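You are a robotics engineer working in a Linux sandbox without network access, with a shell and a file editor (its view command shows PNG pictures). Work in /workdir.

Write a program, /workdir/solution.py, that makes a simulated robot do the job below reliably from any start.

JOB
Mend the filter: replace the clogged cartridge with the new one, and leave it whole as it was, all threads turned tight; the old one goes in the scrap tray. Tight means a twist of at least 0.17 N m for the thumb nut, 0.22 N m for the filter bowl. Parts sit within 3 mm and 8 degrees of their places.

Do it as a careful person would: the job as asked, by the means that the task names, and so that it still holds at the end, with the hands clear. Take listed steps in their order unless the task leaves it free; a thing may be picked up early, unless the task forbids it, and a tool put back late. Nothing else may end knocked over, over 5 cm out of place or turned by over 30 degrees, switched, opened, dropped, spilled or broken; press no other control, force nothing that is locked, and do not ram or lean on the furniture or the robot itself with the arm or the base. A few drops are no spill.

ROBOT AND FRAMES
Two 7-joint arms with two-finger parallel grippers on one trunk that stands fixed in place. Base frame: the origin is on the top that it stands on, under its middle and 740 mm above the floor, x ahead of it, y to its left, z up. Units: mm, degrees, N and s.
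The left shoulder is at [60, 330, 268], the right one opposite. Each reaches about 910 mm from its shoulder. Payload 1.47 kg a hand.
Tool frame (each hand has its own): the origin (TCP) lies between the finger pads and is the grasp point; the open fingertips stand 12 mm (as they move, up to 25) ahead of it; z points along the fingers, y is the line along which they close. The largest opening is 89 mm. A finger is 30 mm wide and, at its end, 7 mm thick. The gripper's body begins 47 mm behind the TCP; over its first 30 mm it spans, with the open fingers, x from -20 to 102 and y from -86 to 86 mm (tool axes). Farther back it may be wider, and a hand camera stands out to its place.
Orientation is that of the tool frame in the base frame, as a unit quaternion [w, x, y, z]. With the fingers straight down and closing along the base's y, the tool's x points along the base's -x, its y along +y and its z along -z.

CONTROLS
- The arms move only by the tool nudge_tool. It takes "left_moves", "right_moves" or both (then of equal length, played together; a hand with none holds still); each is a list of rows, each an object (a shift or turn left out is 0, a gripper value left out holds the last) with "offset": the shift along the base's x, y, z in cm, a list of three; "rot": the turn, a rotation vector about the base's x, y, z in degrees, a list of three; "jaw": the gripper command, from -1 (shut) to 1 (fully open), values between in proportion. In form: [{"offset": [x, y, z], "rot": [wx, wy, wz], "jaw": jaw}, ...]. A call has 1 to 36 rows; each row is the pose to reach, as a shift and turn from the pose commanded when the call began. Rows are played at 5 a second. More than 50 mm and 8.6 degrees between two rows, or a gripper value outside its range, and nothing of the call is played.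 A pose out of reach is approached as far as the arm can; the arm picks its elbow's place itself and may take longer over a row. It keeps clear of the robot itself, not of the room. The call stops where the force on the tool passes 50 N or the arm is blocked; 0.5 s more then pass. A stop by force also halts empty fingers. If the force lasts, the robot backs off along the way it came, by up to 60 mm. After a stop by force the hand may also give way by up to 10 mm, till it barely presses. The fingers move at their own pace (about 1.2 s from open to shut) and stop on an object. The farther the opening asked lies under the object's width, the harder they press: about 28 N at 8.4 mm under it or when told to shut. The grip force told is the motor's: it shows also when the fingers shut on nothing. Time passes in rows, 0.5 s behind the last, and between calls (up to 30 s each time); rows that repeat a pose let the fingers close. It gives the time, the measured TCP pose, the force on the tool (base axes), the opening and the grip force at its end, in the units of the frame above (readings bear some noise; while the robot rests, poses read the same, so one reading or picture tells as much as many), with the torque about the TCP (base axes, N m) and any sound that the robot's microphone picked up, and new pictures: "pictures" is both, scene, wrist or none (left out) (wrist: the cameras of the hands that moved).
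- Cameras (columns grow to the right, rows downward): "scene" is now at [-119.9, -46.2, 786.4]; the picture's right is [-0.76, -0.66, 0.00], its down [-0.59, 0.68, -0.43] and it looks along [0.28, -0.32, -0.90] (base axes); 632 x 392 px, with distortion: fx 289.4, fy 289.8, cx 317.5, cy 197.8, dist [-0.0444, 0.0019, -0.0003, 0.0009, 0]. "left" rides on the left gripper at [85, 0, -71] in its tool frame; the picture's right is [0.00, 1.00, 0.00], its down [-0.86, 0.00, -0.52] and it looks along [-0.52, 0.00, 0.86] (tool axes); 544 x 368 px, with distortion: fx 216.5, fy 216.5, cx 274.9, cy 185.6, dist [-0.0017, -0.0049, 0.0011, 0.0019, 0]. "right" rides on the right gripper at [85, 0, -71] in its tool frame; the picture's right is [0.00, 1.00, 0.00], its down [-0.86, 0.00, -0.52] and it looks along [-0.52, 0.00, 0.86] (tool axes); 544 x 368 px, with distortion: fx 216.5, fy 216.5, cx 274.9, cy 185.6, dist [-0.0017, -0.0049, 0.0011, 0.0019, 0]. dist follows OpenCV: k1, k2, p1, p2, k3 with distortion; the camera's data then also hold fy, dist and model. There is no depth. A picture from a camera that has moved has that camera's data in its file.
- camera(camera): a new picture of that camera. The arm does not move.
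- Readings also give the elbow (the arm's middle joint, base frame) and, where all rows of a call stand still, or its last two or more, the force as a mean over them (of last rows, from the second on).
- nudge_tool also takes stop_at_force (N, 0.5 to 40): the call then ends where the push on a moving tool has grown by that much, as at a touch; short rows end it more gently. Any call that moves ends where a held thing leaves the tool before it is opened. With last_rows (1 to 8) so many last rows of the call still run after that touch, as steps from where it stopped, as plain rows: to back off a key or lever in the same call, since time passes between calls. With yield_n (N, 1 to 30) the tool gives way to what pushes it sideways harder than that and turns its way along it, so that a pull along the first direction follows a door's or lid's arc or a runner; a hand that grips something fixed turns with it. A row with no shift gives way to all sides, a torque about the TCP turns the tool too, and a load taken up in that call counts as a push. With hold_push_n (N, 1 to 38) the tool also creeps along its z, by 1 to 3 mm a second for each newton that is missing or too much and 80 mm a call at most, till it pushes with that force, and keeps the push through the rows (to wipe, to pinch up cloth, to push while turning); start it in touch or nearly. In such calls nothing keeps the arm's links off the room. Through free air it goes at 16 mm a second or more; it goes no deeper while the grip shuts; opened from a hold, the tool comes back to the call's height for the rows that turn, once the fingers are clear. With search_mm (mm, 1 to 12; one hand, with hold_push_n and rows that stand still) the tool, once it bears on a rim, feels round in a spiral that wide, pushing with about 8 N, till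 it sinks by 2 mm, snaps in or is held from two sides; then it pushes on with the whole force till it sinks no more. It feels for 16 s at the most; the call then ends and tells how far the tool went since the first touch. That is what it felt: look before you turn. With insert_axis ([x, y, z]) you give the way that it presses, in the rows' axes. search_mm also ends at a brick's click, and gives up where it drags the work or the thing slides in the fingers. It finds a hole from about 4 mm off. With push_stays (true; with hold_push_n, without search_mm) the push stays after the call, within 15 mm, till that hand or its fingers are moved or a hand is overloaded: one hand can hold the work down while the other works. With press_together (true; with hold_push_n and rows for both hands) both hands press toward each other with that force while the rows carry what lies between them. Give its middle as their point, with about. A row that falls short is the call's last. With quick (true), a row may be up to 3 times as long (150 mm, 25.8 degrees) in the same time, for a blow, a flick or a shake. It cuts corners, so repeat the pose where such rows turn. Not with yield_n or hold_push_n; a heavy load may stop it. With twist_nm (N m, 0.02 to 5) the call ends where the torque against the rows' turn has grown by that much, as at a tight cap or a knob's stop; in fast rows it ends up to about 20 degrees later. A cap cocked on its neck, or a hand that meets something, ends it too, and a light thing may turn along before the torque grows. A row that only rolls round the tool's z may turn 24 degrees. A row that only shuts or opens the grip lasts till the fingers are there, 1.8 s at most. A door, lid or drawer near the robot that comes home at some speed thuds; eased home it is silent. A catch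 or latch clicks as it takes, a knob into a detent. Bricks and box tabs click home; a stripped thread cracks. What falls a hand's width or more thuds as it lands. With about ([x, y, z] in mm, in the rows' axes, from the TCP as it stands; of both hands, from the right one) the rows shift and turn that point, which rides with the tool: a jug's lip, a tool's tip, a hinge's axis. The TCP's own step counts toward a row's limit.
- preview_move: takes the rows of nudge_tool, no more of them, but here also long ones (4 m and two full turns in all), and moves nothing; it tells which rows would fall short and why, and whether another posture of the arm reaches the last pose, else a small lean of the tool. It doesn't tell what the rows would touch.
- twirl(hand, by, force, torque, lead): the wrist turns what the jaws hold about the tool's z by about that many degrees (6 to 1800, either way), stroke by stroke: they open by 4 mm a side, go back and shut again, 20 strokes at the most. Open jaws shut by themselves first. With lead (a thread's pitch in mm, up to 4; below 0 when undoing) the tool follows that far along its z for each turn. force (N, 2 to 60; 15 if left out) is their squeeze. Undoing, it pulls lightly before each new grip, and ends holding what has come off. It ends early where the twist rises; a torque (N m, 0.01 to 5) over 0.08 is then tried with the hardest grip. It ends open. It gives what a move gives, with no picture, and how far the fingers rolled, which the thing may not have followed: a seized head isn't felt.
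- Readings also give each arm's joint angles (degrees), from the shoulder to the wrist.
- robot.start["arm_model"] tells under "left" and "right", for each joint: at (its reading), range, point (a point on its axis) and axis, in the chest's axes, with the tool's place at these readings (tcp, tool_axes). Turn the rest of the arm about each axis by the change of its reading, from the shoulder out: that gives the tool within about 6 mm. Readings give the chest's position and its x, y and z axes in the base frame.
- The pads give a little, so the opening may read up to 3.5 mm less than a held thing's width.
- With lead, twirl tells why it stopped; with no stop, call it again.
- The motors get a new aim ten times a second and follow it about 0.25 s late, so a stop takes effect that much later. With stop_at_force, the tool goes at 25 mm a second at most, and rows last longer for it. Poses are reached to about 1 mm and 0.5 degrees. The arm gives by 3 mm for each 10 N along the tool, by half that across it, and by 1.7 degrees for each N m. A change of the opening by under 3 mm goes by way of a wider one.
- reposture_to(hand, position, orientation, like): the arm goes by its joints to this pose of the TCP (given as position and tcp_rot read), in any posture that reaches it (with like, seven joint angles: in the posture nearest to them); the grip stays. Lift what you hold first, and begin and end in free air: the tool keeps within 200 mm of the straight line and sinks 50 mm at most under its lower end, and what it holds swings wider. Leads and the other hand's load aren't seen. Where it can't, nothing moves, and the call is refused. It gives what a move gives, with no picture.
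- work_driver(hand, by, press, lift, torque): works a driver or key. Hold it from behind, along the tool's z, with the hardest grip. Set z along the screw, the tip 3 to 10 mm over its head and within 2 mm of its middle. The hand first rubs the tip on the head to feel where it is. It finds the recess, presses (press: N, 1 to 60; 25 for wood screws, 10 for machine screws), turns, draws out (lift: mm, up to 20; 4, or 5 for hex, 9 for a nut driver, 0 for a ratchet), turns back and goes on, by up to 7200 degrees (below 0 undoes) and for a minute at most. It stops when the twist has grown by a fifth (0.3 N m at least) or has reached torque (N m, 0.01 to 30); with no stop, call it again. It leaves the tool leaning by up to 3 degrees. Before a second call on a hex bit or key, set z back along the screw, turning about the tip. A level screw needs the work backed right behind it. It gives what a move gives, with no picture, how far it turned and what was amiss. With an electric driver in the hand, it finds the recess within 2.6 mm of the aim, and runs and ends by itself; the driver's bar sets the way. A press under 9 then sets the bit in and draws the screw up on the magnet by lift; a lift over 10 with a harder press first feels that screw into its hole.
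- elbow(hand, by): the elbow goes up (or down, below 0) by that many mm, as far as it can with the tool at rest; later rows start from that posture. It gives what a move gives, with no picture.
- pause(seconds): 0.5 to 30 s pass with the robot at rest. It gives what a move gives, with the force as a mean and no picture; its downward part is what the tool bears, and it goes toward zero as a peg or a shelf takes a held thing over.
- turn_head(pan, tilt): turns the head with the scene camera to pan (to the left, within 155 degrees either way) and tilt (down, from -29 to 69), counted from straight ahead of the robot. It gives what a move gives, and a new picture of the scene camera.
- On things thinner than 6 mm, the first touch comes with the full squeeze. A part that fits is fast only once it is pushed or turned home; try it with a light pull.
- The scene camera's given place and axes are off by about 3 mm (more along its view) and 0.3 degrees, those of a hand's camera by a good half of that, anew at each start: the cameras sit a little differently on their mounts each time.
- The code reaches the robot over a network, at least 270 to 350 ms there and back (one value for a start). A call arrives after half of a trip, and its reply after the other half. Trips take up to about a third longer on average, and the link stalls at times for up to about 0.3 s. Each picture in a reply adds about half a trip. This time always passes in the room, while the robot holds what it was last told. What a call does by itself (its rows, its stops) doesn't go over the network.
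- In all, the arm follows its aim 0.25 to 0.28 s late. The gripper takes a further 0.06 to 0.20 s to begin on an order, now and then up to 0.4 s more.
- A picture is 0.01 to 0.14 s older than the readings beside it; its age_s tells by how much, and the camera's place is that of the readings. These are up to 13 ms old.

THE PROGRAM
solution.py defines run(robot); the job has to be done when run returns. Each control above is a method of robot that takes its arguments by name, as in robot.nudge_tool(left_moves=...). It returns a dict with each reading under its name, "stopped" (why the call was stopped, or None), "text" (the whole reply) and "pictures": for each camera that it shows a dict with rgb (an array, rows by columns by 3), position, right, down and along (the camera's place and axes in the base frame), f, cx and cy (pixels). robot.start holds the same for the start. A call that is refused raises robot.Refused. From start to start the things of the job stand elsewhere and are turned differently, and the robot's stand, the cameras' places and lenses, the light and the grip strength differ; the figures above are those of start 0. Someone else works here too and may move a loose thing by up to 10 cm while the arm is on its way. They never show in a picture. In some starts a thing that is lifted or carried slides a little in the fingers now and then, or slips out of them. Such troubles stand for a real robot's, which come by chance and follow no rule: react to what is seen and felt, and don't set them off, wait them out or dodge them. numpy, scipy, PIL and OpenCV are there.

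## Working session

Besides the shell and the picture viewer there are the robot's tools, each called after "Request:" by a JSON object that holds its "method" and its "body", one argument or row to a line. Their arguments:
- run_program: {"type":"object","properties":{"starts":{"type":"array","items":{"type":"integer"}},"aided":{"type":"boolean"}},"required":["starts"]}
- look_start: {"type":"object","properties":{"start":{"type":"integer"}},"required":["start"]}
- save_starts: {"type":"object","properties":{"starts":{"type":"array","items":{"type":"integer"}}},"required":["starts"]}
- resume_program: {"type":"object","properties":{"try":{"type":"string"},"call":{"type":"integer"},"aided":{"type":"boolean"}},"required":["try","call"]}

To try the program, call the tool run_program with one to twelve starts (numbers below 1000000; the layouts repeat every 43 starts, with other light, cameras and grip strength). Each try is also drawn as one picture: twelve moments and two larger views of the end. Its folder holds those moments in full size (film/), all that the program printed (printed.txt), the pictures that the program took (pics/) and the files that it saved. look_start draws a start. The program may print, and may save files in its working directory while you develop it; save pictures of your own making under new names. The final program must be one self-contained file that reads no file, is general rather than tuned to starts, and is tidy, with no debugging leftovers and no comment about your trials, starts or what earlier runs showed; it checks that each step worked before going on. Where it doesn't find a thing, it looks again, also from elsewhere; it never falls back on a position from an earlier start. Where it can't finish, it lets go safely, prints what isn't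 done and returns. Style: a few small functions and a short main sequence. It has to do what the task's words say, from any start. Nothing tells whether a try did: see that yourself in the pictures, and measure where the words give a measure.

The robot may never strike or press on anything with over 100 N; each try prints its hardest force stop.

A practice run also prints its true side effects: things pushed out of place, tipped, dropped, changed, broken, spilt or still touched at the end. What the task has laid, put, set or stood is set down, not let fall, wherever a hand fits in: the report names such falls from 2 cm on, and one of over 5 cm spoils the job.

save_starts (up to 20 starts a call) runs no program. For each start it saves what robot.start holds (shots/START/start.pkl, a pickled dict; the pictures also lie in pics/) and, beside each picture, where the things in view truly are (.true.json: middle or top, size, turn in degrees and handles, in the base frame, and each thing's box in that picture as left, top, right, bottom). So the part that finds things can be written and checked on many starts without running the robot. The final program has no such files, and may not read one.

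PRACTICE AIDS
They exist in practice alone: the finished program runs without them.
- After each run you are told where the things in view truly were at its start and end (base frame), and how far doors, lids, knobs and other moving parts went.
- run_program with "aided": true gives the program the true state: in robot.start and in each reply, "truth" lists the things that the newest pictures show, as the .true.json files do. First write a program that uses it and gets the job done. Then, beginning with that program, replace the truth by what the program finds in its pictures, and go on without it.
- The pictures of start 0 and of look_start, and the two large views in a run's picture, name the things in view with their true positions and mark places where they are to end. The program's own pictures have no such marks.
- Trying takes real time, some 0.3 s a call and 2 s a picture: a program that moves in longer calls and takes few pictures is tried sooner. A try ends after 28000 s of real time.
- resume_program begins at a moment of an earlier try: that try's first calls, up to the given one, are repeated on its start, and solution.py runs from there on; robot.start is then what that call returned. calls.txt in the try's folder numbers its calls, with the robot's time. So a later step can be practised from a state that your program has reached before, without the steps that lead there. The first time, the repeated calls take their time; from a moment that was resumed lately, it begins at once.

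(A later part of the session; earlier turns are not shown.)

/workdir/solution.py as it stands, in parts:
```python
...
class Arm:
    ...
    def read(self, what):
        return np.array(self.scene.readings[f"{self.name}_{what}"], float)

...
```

View /workdir/v.png

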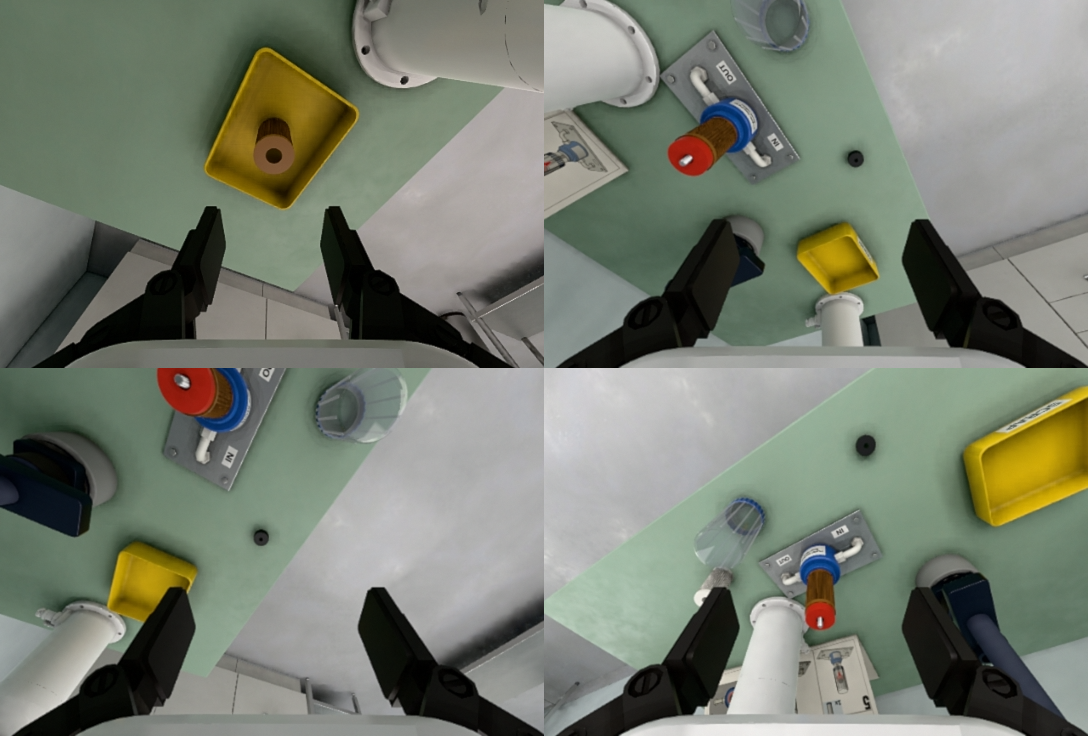

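Request:
{"method": "run_program", "body": {
  "starts": [862,907,953,998,1043,1088,1133,1179,1226,1274,1320,1368]
}}

```text
start 862: the program ran to its end; ended at 1221 s after 511 calls; force stops 0; side effects: none; picture: runs/047_start862/film.png
truly, at the start (base frame, mm): new cartridge middle [260.0, 313.0, 35.0], turned -37.0 degrees; seal plate middle [150.0, 180.0, 137.0], turned 90.0 degrees; thumb nut middle [150.0, 180.0, 149.0], turned 90.0 degrees; filter bowl middle [150.0, 180.0, 109.0], turned 90.0 degrees; clogged cartridge middle [150.0, 180.0, 97.0], turned 90.0 degrees; scrap tray top [150.0, -150.0, 4.0], turned 90.0 degrees
truly, at the end (base frame, mm): new cartridge middle [150.0, 180.0, 97.0], turned -82.0 degrees; seal plate middle [150.0, 179.0, 137.0], turned 84.0 degrees; thumb nut middle [150.0, 180.0, 149.0], turned 82.0 degrees; filter bowl middle [150.0, 180.0, 109.0], turned -108.0 degrees; clogged cartridge middle [168.0, -116.0, 39.0], turned 69.0 degrees; scrap tray top [150.0, -150.0, 4.0], turned 90.0 degrees
The filter is mended.

start 907: the program ran to its end; ended at 1409 s after 609 calls; force stops 0; side effects: none; picture: runs/047_start907/film.png
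truly, at the start (base frame, mm): new cartridge middle [110.0, 130.0, 35.0], turned 69.0 degrees; seal plate middle [0.0, -170.0, 137.0], turned 90.0 degrees; thumb nut middle [0.0, -170.0, 149.0], turned 90.0 degrees; filter bowl middle [0.0, -170.0, 109.0], turned 90.0 degrees; clogged cartridge middle [0.0, -170.0, 97.0], turned 90.0 degrees
truly, at the end (base frame, mm): new cartridge middle [0.0, -171.0, 97.0], turned 64.0 degrees; seal plate middle [1.0, -170.0, 137.0], turned 84.0 degrees; thumb nut middle [0.0, -170.0, 149.0], turned 114.0 degrees; filter bowl middle [0.0, -170.0, 109.0], turned 121.0 degrees
Trouble: the filter bowl does not go onto the filter.
The filter is mended.

start 953: the program ran to its end; ended at 1299 s after 570 calls; force stops 0; side effects: none; picture: runs/047_start953/film.png
truly, at the start (base frame, mm): seal plate middle [100.0, 170.0, 137.0], turned -90.0 degrees; thumb nut middle [100.0, 170.0, 149.0], turned -90.0 degrees; filter bowl middle [100.0, 170.0, 109.0], turned -90.0 degrees; clogged cartridge middle [100.0, 170.0, 97.0], turned -90.0 degrees; scrap tray top [100.0, 500.0, 4.0], turned -90.0 degrees; leaflet middle [336.0, -206.0, 133.0], turned -80.0 degrees
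truly, at the end (base frame, mm): new cartridge middle [100.0, 170.0, 97.0], turned -123.0 degrees; seal plate middle [100.0, 169.0, 137.0], turned -54.0 degrees; thumb nut middle [100.0, 170.0, 149.0], turned -76.0 degrees; filter bowl middle [100.0, 170.0, 109.0], turned 8.0 degrees; clogged cartridge middle [102.0, 498.0, 39.0], turned 51.0 degrees; scrap tray top [100.0, 500.0, 4.0], turned -90.0 degrees
The filter is mended.

start 998: the program ran to its end; ended at 1235 s after 552 calls; force stops 0; side effects: none; picture: runs/047_start998/film.png
truly, at the start (base frame, mm): new cartridge middle [77.0, -106.0, 35.0], turned -66.0 degrees; seal plate middle [0.0, -170.0, 137.0], turned 90.0 degrees; thumb nut middle [0.0, -170.0, 149.0], turned 90.0 degrees; filter bowl middle [0.0, -170.0, 109.0], turned 90.0 degrees; clogged cartridge middle [0.0, -170.0, 97.0], turned 90.0 degrees
truly, at the end (base frame, mm): new cartridge middle [0.0, -170.0, 97.0], turned -86.0 degrees; seal plate middle [1.0, -171.0, 137.0], turned 85.0 degrees; thumb nut middle [0.0, -170.0, 149.0], turned 45.0 degrees; filter bowl middle [0.0, -170.0, 109.0], turned 43.0 degrees; clogged cartridge middle [2.0, -501.0, 39.0], turned -130.0 degrees
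The filter is mended.

start 1043: the program ran to its end; ended at 1599 s after 705 calls; force stops 0; side effects: none; picture: runs/047_start1043/film.png
truly, at the start (base frame, mm): new cartridge middle [101.0, -153.0, 35.0], turned -53.0 degrees; seal plate middle [0.0, -170.0, 137.0], turned 90.0 degrees; thumb nut middle [0.0, -170.0, 149.0], turned 90.0 degrees; filter bowl middle [0.0, -170.0, 109.0], turned 90.0 degrees; clogged cartridge middle [0.0, -170.0, 97.0], turned 90.0 degrees; scrap tray top [0.0, -500.0, 4.0], turned 90.0 degrees
truly, at the end (base frame, mm): new cartridge middle [0.0, -170.0, 97.0], turned -94.0 degrees; seal plate middle [0.0, -171.0, 137.0], turned 74.0 degrees; thumb nut middle [0.0, -170.0, 149.0], turned -44.0 degrees; filter bowl middle [0.0, -170.0, 109.0], turned -109.0 degrees; clogged cartridge middle [-2.0, -495.0, 39.0], turned -135.0 degrees
Trouble: the fingers missed the thumb nut.
Trouble: the thumb nut is not in the right hand.
Trouble: the left hand has no room for the next step.
Trouble: the thumb nut is not in the left hand.
The filter is mended.

start 1088: the program ran to its end; ended at 1207 s after 519 calls; force stops 0; side effects: none; picture: runs/047_start1088/film.png
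truly, at the start (base frame, mm): new cartridge middle [257.0, 234.0, 35.0], turned -32.0 degrees; seal plate middle [150.0, 180.0, 137.0], turned 90.0 degrees; thumb nut middle [150.0, 180.0, 149.0], turned 90.0 degrees; filter bowl middle [150.0, 180.0, 109.0], turned 90.0 degrees; clogged cartridge middle [150.0, 180.0, 97.0], turned 90.0 degrees; scrap tray top [150.0, -150.0, 4.0], turned 90.0 degrees
truly, at the end (base frame, mm): new cartridge middle [150.0, 180.0, 97.0], turned -37.0 degrees; seal plate middle [151.0, 180.0, 137.0], turned 106.0 degrees; thumb nut middle [150.0, 180.0, 149.0], turned 136.0 degrees; filter bowl middle [150.0, 180.0, 109.0], turned 125.0 degrees; clogged cartridge middle [166.0, -119.0, 39.0], turned 70.0 degrees; scrap tray top [150.0, -150.0, 4.0], turned 90.0 degrees
The filter is mended.

start 1133: the program ran to its end; ended at 1286 s after 562 calls; force stops 0; side effects: none; picture: runs/047_start1133/film.png
truly, at the start (base frame, mm): new cartridge middle [224.0, -450.0, 35.0], turned -77.0 degrees; seal plate middle [150.0, -180.0, 137.0], turned -90.0 degrees; thumb nut middle [150.0, -180.0, 149.0], turned -90.0 degrees; filter bowl middle [150.0, -180.0, 109.0], turned -90.0 degrees; clogged cartridge middle [150.0, -180.0, 97.0], turned -90.0 degrees; scrap tray top [150.0, 150.0, 4.0], turned -90.0 degrees; leaflet middle [398.0, -390.0, 133.0], turned -79.0 degrees; scrap tray middle [150.0, 150.0, 20.0], turned -90.0 degrees
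truly, at the end (base frame, mm): new cartridge middle [150.0, -180.0, 97.0], turned -23.0 degrees; seal plate middle [150.0, -180.0, 137.0], turned -76.0 degrees; thumb nut middle [150.0, -180.0, 149.0], turned -44.0 degrees; filter bowl middle [150.0, -180.0, 109.0], turned 72.0 degrees; clogged cartridge middle [172.0, 120.0, 39.0], turned -69.0 degrees; scrap tray top [150.0, 150.0, 4.0], turned -90.0 degrees
The filter is mended.

start 1179: the program ran to its end; ended at 1389 s after 629 calls; force stops 0; side effects: none; picture: runs/047_start1179/film.png
truly, at the start (base frame, mm): new cartridge middle [122.0, -12.0, 35.0], turned 177.0 degrees; seal plate middle [100.0, 170.0, 137.0], turned -90.0 degrees; thumb nut middle [100.0, 170.0, 149.0], turned -90.0 degrees; filter bowl middle [100.0, 170.0, 109.0], turned -90.0 degrees; clogged cartridge middle [100.0, 170.0, 97.0], turned -90.0 degrees; leaflet middle [392.0, -46.0, 133.0], turned -76.0 degrees
truly, at the end (base frame, mm): new cartridge middle [100.0, 170.0, 97.0], turned 96.0 degrees; seal plate middle [100.0, 171.0, 137.0], turned 145.0 degrees; thumb nut middle [100.0, 170.0, 149.0], turned -163.0 degrees; filter bowl middle [100.0, 170.0, 109.0], turned 53.0 degrees; clogged cartridge middle [98.0, 497.0, 39.0], turned 50.0 degrees; scrap tray top [100.0, 500.0, 4.0], turned -90.0 degrees
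The filter is mended.

start 1226: the program ran to its end; ended at 1098 s after 477 calls; force stops 0; side effects: none; picture: runs/047_start1226/film.png
truly, at the start (base frame, mm): new cartridge middle [149.0, 42.0, 35.0], turned 76.0 degrees; seal plate middle [150.0, 180.0, 137.0], turned 90.0 degrees; thumb nut middle [150.0, 180.0, 149.0], turned 90.0 degrees; filter bowl middle [150.0, 180.0, 109.0], turned 90.0 degrees; clogged cartridge middle [150.0, 180.0, 97.0], turned 90.0 degrees; scrap tray top [150.0, -150.0, 4.0], turned 90.0 degrees
truly, at the end (base frame, mm): new cartridge middle [150.0, 180.0, 97.0], turned 56.0 degrees; seal plate middle [151.0, 180.0, 137.0], turned 105.0 degrees; thumb nut middle [150.0, 180.0, 149.0], turned 174.0 degrees; filter bowl middle [150.0, 180.0, 109.0], turned -115.0 degrees; clogged cartridge middle [168.0, -119.0, 39.0], turned 70.0 degrees; scrap tray top [150.0, -150.0, 4.0], turned 90.0 degrees
The filter is mended.

start 1274: the program ran to its end; ended at 1507 s after 654 calls; force stops 0; side effects: none; picture: runs/047_start1274/film.png
truly, at the start (base frame, mm): new cartridge middle [48.0, 91.0, 35.0], turned -1.0 degrees; seal plate middle [0.0, -170.0, 137.0], turned 90.0 degrees; thumb nut middle [0.0, -170.0, 149.0], turned 90.0 degrees; filter bowl middle [0.0, -170.0, 109.0], turned 90.0 degrees; clogged cartridge middle [0.0, -170.0, 97.0], turned 90.0 degrees; scrap tray top [0.0, -500.0, 4.0], turned 90.0 degrees
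truly, at the end (base frame, mm): new cartridge middle [0.0, -170.0, 97.0], turned -167.0 degrees; seal plate middle [-1.0, -170.0, 137.0], turned 25.0 degrees; thumb nut middle [0.0, -170.0, 149.0], turned 83.0 degrees; filter bowl middle [0.0, -170.0, 109.0], turned -114.0 degrees; clogged cartridge middle [2.0, -502.0, 39.0], turned -133.0 degrees; scrap tray top [0.0, -500.0, 4.0], turned 90.0 degrees
Trouble: the fingers missed the new cartridge.
Trouble: the new cartridge is not in the right hand.
Trouble: the right hand stopped 25 mm short (stopped in row 13 (right hand): the held thing left the tool; the commanded pose is now the measured one).
The filter is mended.

start 1320: the program ran to its end; ended at 1151 s after 482 calls; force stops 0; side effects: none; picture: runs/047_start1320/film.png
truly, at the start (base frame, mm): new cartridge middle [279.0, -206.0, 35.0], turned -108.0 degrees; seal plate middle [150.0, -180.0, 137.0], turned -90.0 degrees; thumb nut middle [150.0, -180.0, 149.0], turned -90.0 degrees; filter bowl middle [150.0, -180.0, 109.0], turned -90.0 degrees; clogged cartridge middle [150.0, -180.0, 97.0], turned -90.0 degrees; leaflet middle [289.0, -489.0, 133.0], turned -102.0 degrees; scrap tray middle [150.0, 150.0, 20.0], turned -90.0 degrees
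truly, at the end (base frame, mm): new cartridge middle [150.0, -180.0, 97.0], turned -147.0 degrees; seal plate middle [151.0, -180.0, 137.0], turned -115.0 degrees; thumb nut middle [150.0, -180.0, 149.0], turned -4.0 degrees; filter bowl middle [150.0, -180.0, 109.0], turned 88.0 degrees; clogged cartridge middle [170.0, 117.0, 39.0], turned -69.0 degrees
The filter is mended.

start 1368: the program ran to its end; ended at 1329 s after 584 calls; force stops 0; side effects: none; picture: runs/047_start1368/film.png
truly, at the start (base frame, mm): new cartridge middle [190.0, -6.0, 35.0], turned -40.0 degrees; seal plate middle [50.0, -170.0, 137.0], turned 90.0 degrees; thumb nut middle [50.0, -170.0, 149.0], turned 90.0 degrees; filter bowl middle [50.0, -170.0, 109.0], turned 90.0 degrees; clogged cartridge middle [50.0, -170.0, 97.0], turned 90.0 degrees; scrap tray top [50.0, -500.0, 4.0], turned 90.0 degrees
truly, at the end (base frame, mm): new cartridge middle [50.0, -170.0, 97.0], turned -23.0 degrees; seal plate middle [50.0, -171.0, 137.0], turned -114.0 degrees; thumb nut middle [50.0, -170.0, 149.0], turned 61.0 degrees; filter bowl middle [50.0, -170.0, 109.0], turned 130.0 degrees; clogged cartridge middle [48.0, -499.0, 39.0], turned -90.0 degrees; scrap tray top [50.0, -500.0, 4.0], turned 90.0 degrees
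The filter is mended.
```

```bash
cd /workdir; ls runs/047_start907/pics | grep png | tr '\n' ' '; echo; grep -n camera runs/047_start907/calls.txt | tr '\n' ';'; sed -n '480,530p' runs/047_start907/calls.txt | cut -c1-200; ls runs/047_start907/film
```

```text
000_left.png 000_right.png 000_scene.png 011_left.png 015_left.png 027_right.png 031_right.png 045_left.png 139_left.png 146_left.png 251_left.png 258_left.png 276_left.png 283_left.png 327_right.png 334_right.png 346_left.png 389_left.png 421_left.png 541_left.png 578_left.png 586_left.png 590_left.png 
9:9 16.4 s camera;12:12 20.0 s camera;21:21 37.9 s camera;24:24 42.9 s camera;34:34 73.2 s camera;110:110 230.2 s camera;116:116 248.1 s camera;211:211 433.7 s camera;217:217 451.5 s camera;234:234 485.0 s camera;240:240 502.3 s camera;281:281 588.9 s camera;288:288 607.7 s camera;299:299 628.2 s camera;340:340 722.1 s camera;370:370 791.9 s camera;485:485 1050.3 s camera;520:520 1194.4 s camera;527:527 1210.4 s camera;531:531 1217.0 s camera;480 1044.3 s nudge_tool
481 1045.8 s reposture_to
482 1047.3 s reposture_to
483 1048.6 s reposture_to
484 1050.0 s reposture_to
485 1050.3 s camera
486 1051.8 s nudge_tool
487 1053.0 s nudge_tool
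488 1059.2 s nudge_tool
489 1061.0 s nudge_tool
490 1062.6 s nudge_tool
491 1064.9 s nudge_tool
492 1067.3 s nudge_tool
493 1068.5 s nudge_tool
494 1070.9 s nudge_tool
495 1074.7 s nudge_tool
496 1080.0 s nudge_tool
497 1081.6 s nudge_tool
498 1082.8 s reposture_to
499 1084.8 s nudge_tool
500 1087.3 s nudge_tool
501 1088.4 s reposture_to
502 1090.0 s nudge_tool
503 1091.2 s nudge_tool
504 1099.0 s nudge_tool
505 1101.3 s nudge_tool
506 1118.7 s nudge_tool
507 1120.2 s nudge_tool
508 1137.7 s nudge_tool
509 1139.0 s nudge_tool
510 1156.5 s nudge_tool
511 1157.7 s nudge_tool
512 1175.1 s nudge_tool
513 1181.7 s nudge_tool
514 1185.8 s nudge_tool
515 1188.0 s nudge_tool
516 1189.3 s reposture_to
517 1191.1 s nudge_tool
518 1192.9 s nudge_tool
519 1194.1 s reposture_to
520 1194.4 s camera
521 1195.8 s nudge_tool
522 1202.8 s nudge_tool
523 1204.8 s nudge_tool
524 1206.4 s nudge_tool
525 1208.8 s nudge_tool
526 1210.0 s nudge_tool
527 1210.4 s camera
528 1212.9 s nudge_tool
529 1214.0 s reposture_to
530 1216.7 s reposture_to
00_0s.png
01_51s.png
02_85s.png
03_146s.png
04_211s.png
05_334s.png
06_474s.png
07_689s.png
08_814s.png
09_1012s.png
10_1203s.png
11_1409s.png
```

View /workdir/runs/047_start907/film.png

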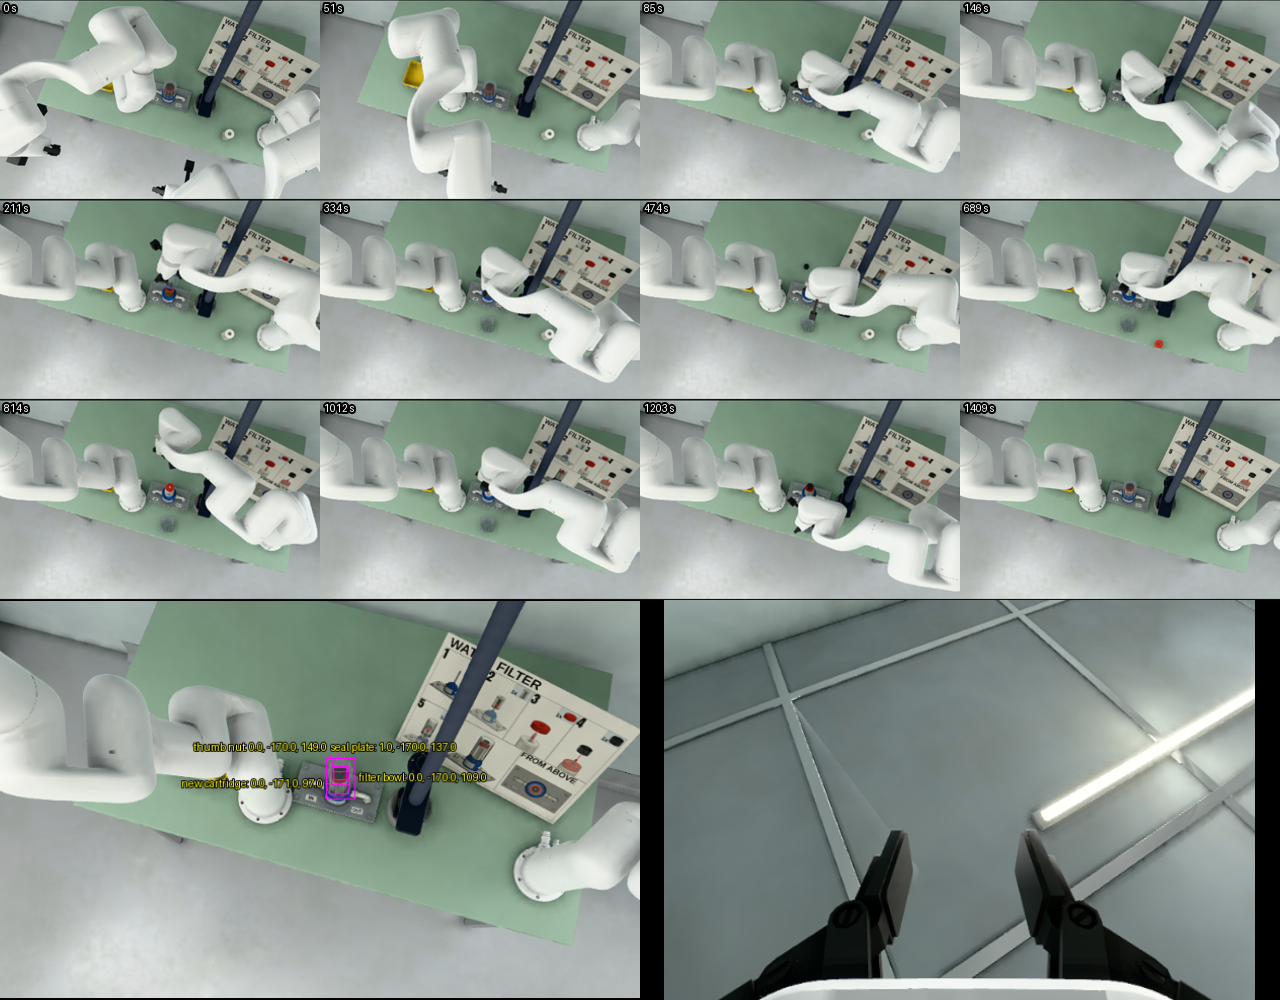

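```bash
cd /workdir; python3 - <<'E'
from PIL import Image
d='runs/047_start907/pics/'
fs=[d+n for n in ('334_right.png','139_left.png','578_left.png','590_left.png')]
W=Image.new('RGB',(1088,736))
for i,f in enumerate(fs): W.paste(Image.open(f),(544*(i%2),368*(i//2)))
W.save('v.png')
E
cmp solution.py dev/final_v3.py && echo same; cat runs/047_start1274/printed.txt
```

```text
same
Trouble: the fingers missed the new cartridge.
Trouble: the new cartridge is not in the right hand.
Trouble: the right hand stopped 25 mm short (stopped in row 13 (right hand): the held thing left the tool; the commanded pose is now the measured one).
The filter is mended.
```

View /workdir/v.png

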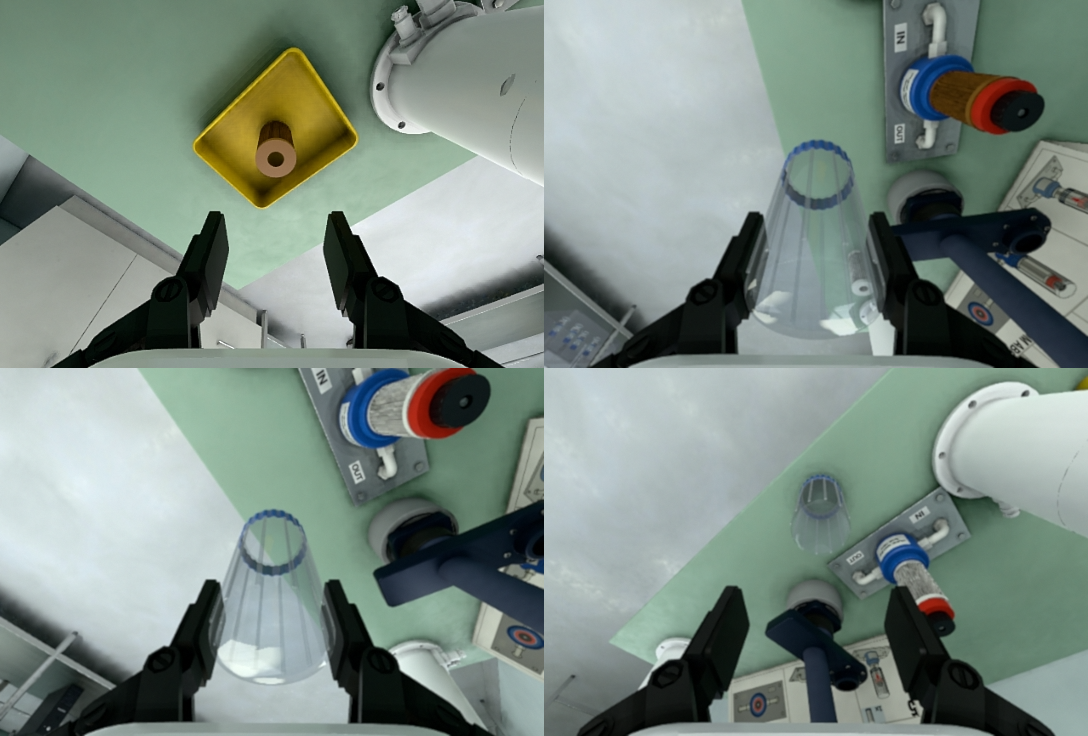

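```bash
cd /workdir; grep -n "#" solution.py | cut -c1-150; grep -niE "start [0-9]|truth|trial|debug|LOG\b" solution.py; python3 - <<'E'
import ast,re
s=open('solution.py').read(); t=ast.parse(s)
names=[n.name for n in ast.walk(t) if isinstance(n,(ast.FunctionDef,ast.ClassDef))]+[x.id for n in t.body if isinstance(n,ast.Assign) for x in n.targets if isinstance(x,ast.Name)]
print('unused:',[n for n in names if len(re.findall(r'\b'+n+r'\b',s))<2])
E
cmp solution.py runs/047_start907/solution.py && echo "is the tested file"
```

```text
16:# ---------------------------------------------------------------- the robot's body
17:# The right arm is described; the left one is its mirror image. Units: mm and degrees.
22:         ((77.5, -342.5, 0), 90), ((0, 0, 0), 90), ((76, 97, 0), -90)]  # offset, twist
26:# Capsules (end, end, radius) in the frame of each link.
151:# ---------------------------------------------------------------- moving
155:PARK = np.array([120.0, -40, 0, 35, 0, -50, 0])  # stretched upward, leaning away from the work
156:WORK_X = (-200, 600)  # the arms stay between these, clear of a wall behind or ahead
157:EASY_SPAN = 480  # how far from its shoulder a hand moves most freely
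158:OWN_MARGIN = 25  # the robot refuses to come nearer than about this to itself
159:STRIDE = np.array([40, 30, 60, 40, 60, 60, 120])  # the longest step of each joint in one call
162:# A way for an arm to come down from posture q to the pose (p, R), and to roll there by `sweep` either way.
164:EASY = 20  # the worth of a plan with room to spare and a plain posture
189:        self.held, self.load = None, NO_BALLS  # the part in the hand, and its balls in the tool frame
190:        self.tilt = 0  # the angle from that part's axis to the tool's
422:# ---------------------------------------------------------------- seeing
424:DOUBT = 0.15  # so that a place that is hardly in view cannot agree well with anything
457:    black = ramp(value, 0.55, 0.35) * ramp(value - darkest, 0.22, 0.08)  # a black thing is darker than its shadow
474:        self.depth = np.zeros(picture["rgb"].shape[:2], np.float32)  # how far each pixel can see
557:# ---------------------------------------------------------------- the things
558:# Each thing's frame has its origin in the middle of its foot. Its looks are a list of (weight, colour, points);
559:# pictures that agree with them by less than its `likeness` do not show it.
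561:ROD = 157  # the height of the filter's rod
562:BASE_PLATE = (55, 105, 5)  # how far the grey plate under the filter reaches from its axis
563:TRAY_INSIDE = (50, 65, 30)  # how far the inside of the tray reaches from the middle of its floor
571:    seat: float  # the height of its foot in the whole filter
572:    reach: float  # how far below its top the fingertips go
573:    lean: float  # how far a hand that stands it on the table can lean
575:    body: list  # its looks from any side
576:    top: list  # what else shows when it stands
579:    twists: tuple = ()  # N m to tighten it with: the aim, then less in case that the fingers slip
644:# ---------------------------------------------------------------- knowing where things are
645:RISE = 135  # the hand and what it holds travel this high, over everything that is loose
648:LOOKOUTS = [[(360, -400, 0), (360, -130, 0)], [(220, -60, 90), (200, -560, -90), (-60, -180, 180)]]  # x, y, yaw
658:        self.floor = 285  # nothing on the table is higher
660:        self.free = None  # for each point of TABLE, how far the table is bare around it
661:        self.worker = None  # the arm that works on the filter
662:        self.attempt = 0  # how often the present step has gone wrong
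717:                with contextlib.suppress(Trouble):  # a picture from part of the way is of use too
769:    if scene.place(thing)[0] < scene.rear + 100:  # where the table is bare there is no wall
800:# ---------------------------------------------------------------- picking and setting down
893:    lean = max(part.lean, min(abs(arm.tilt) - 45, 60))  # a low part tips flat from 45 degrees
978:# ---------------------------------------------------------------- work on the filter
1050:        if arm.position[2] < z + 1.5 or before - 1 < arm.position[2] < z + 8:  # it may have slid in the fingers
1063:    if sunk and part is NUT:  # upside down, it slides over the thread
1106:# ---------------------------------------------------------------- the steps of the job
437:    red, green, blue = np.moveaxis(np.log(rgb), -1, 0)
unused: ['run']
is the tested file
```

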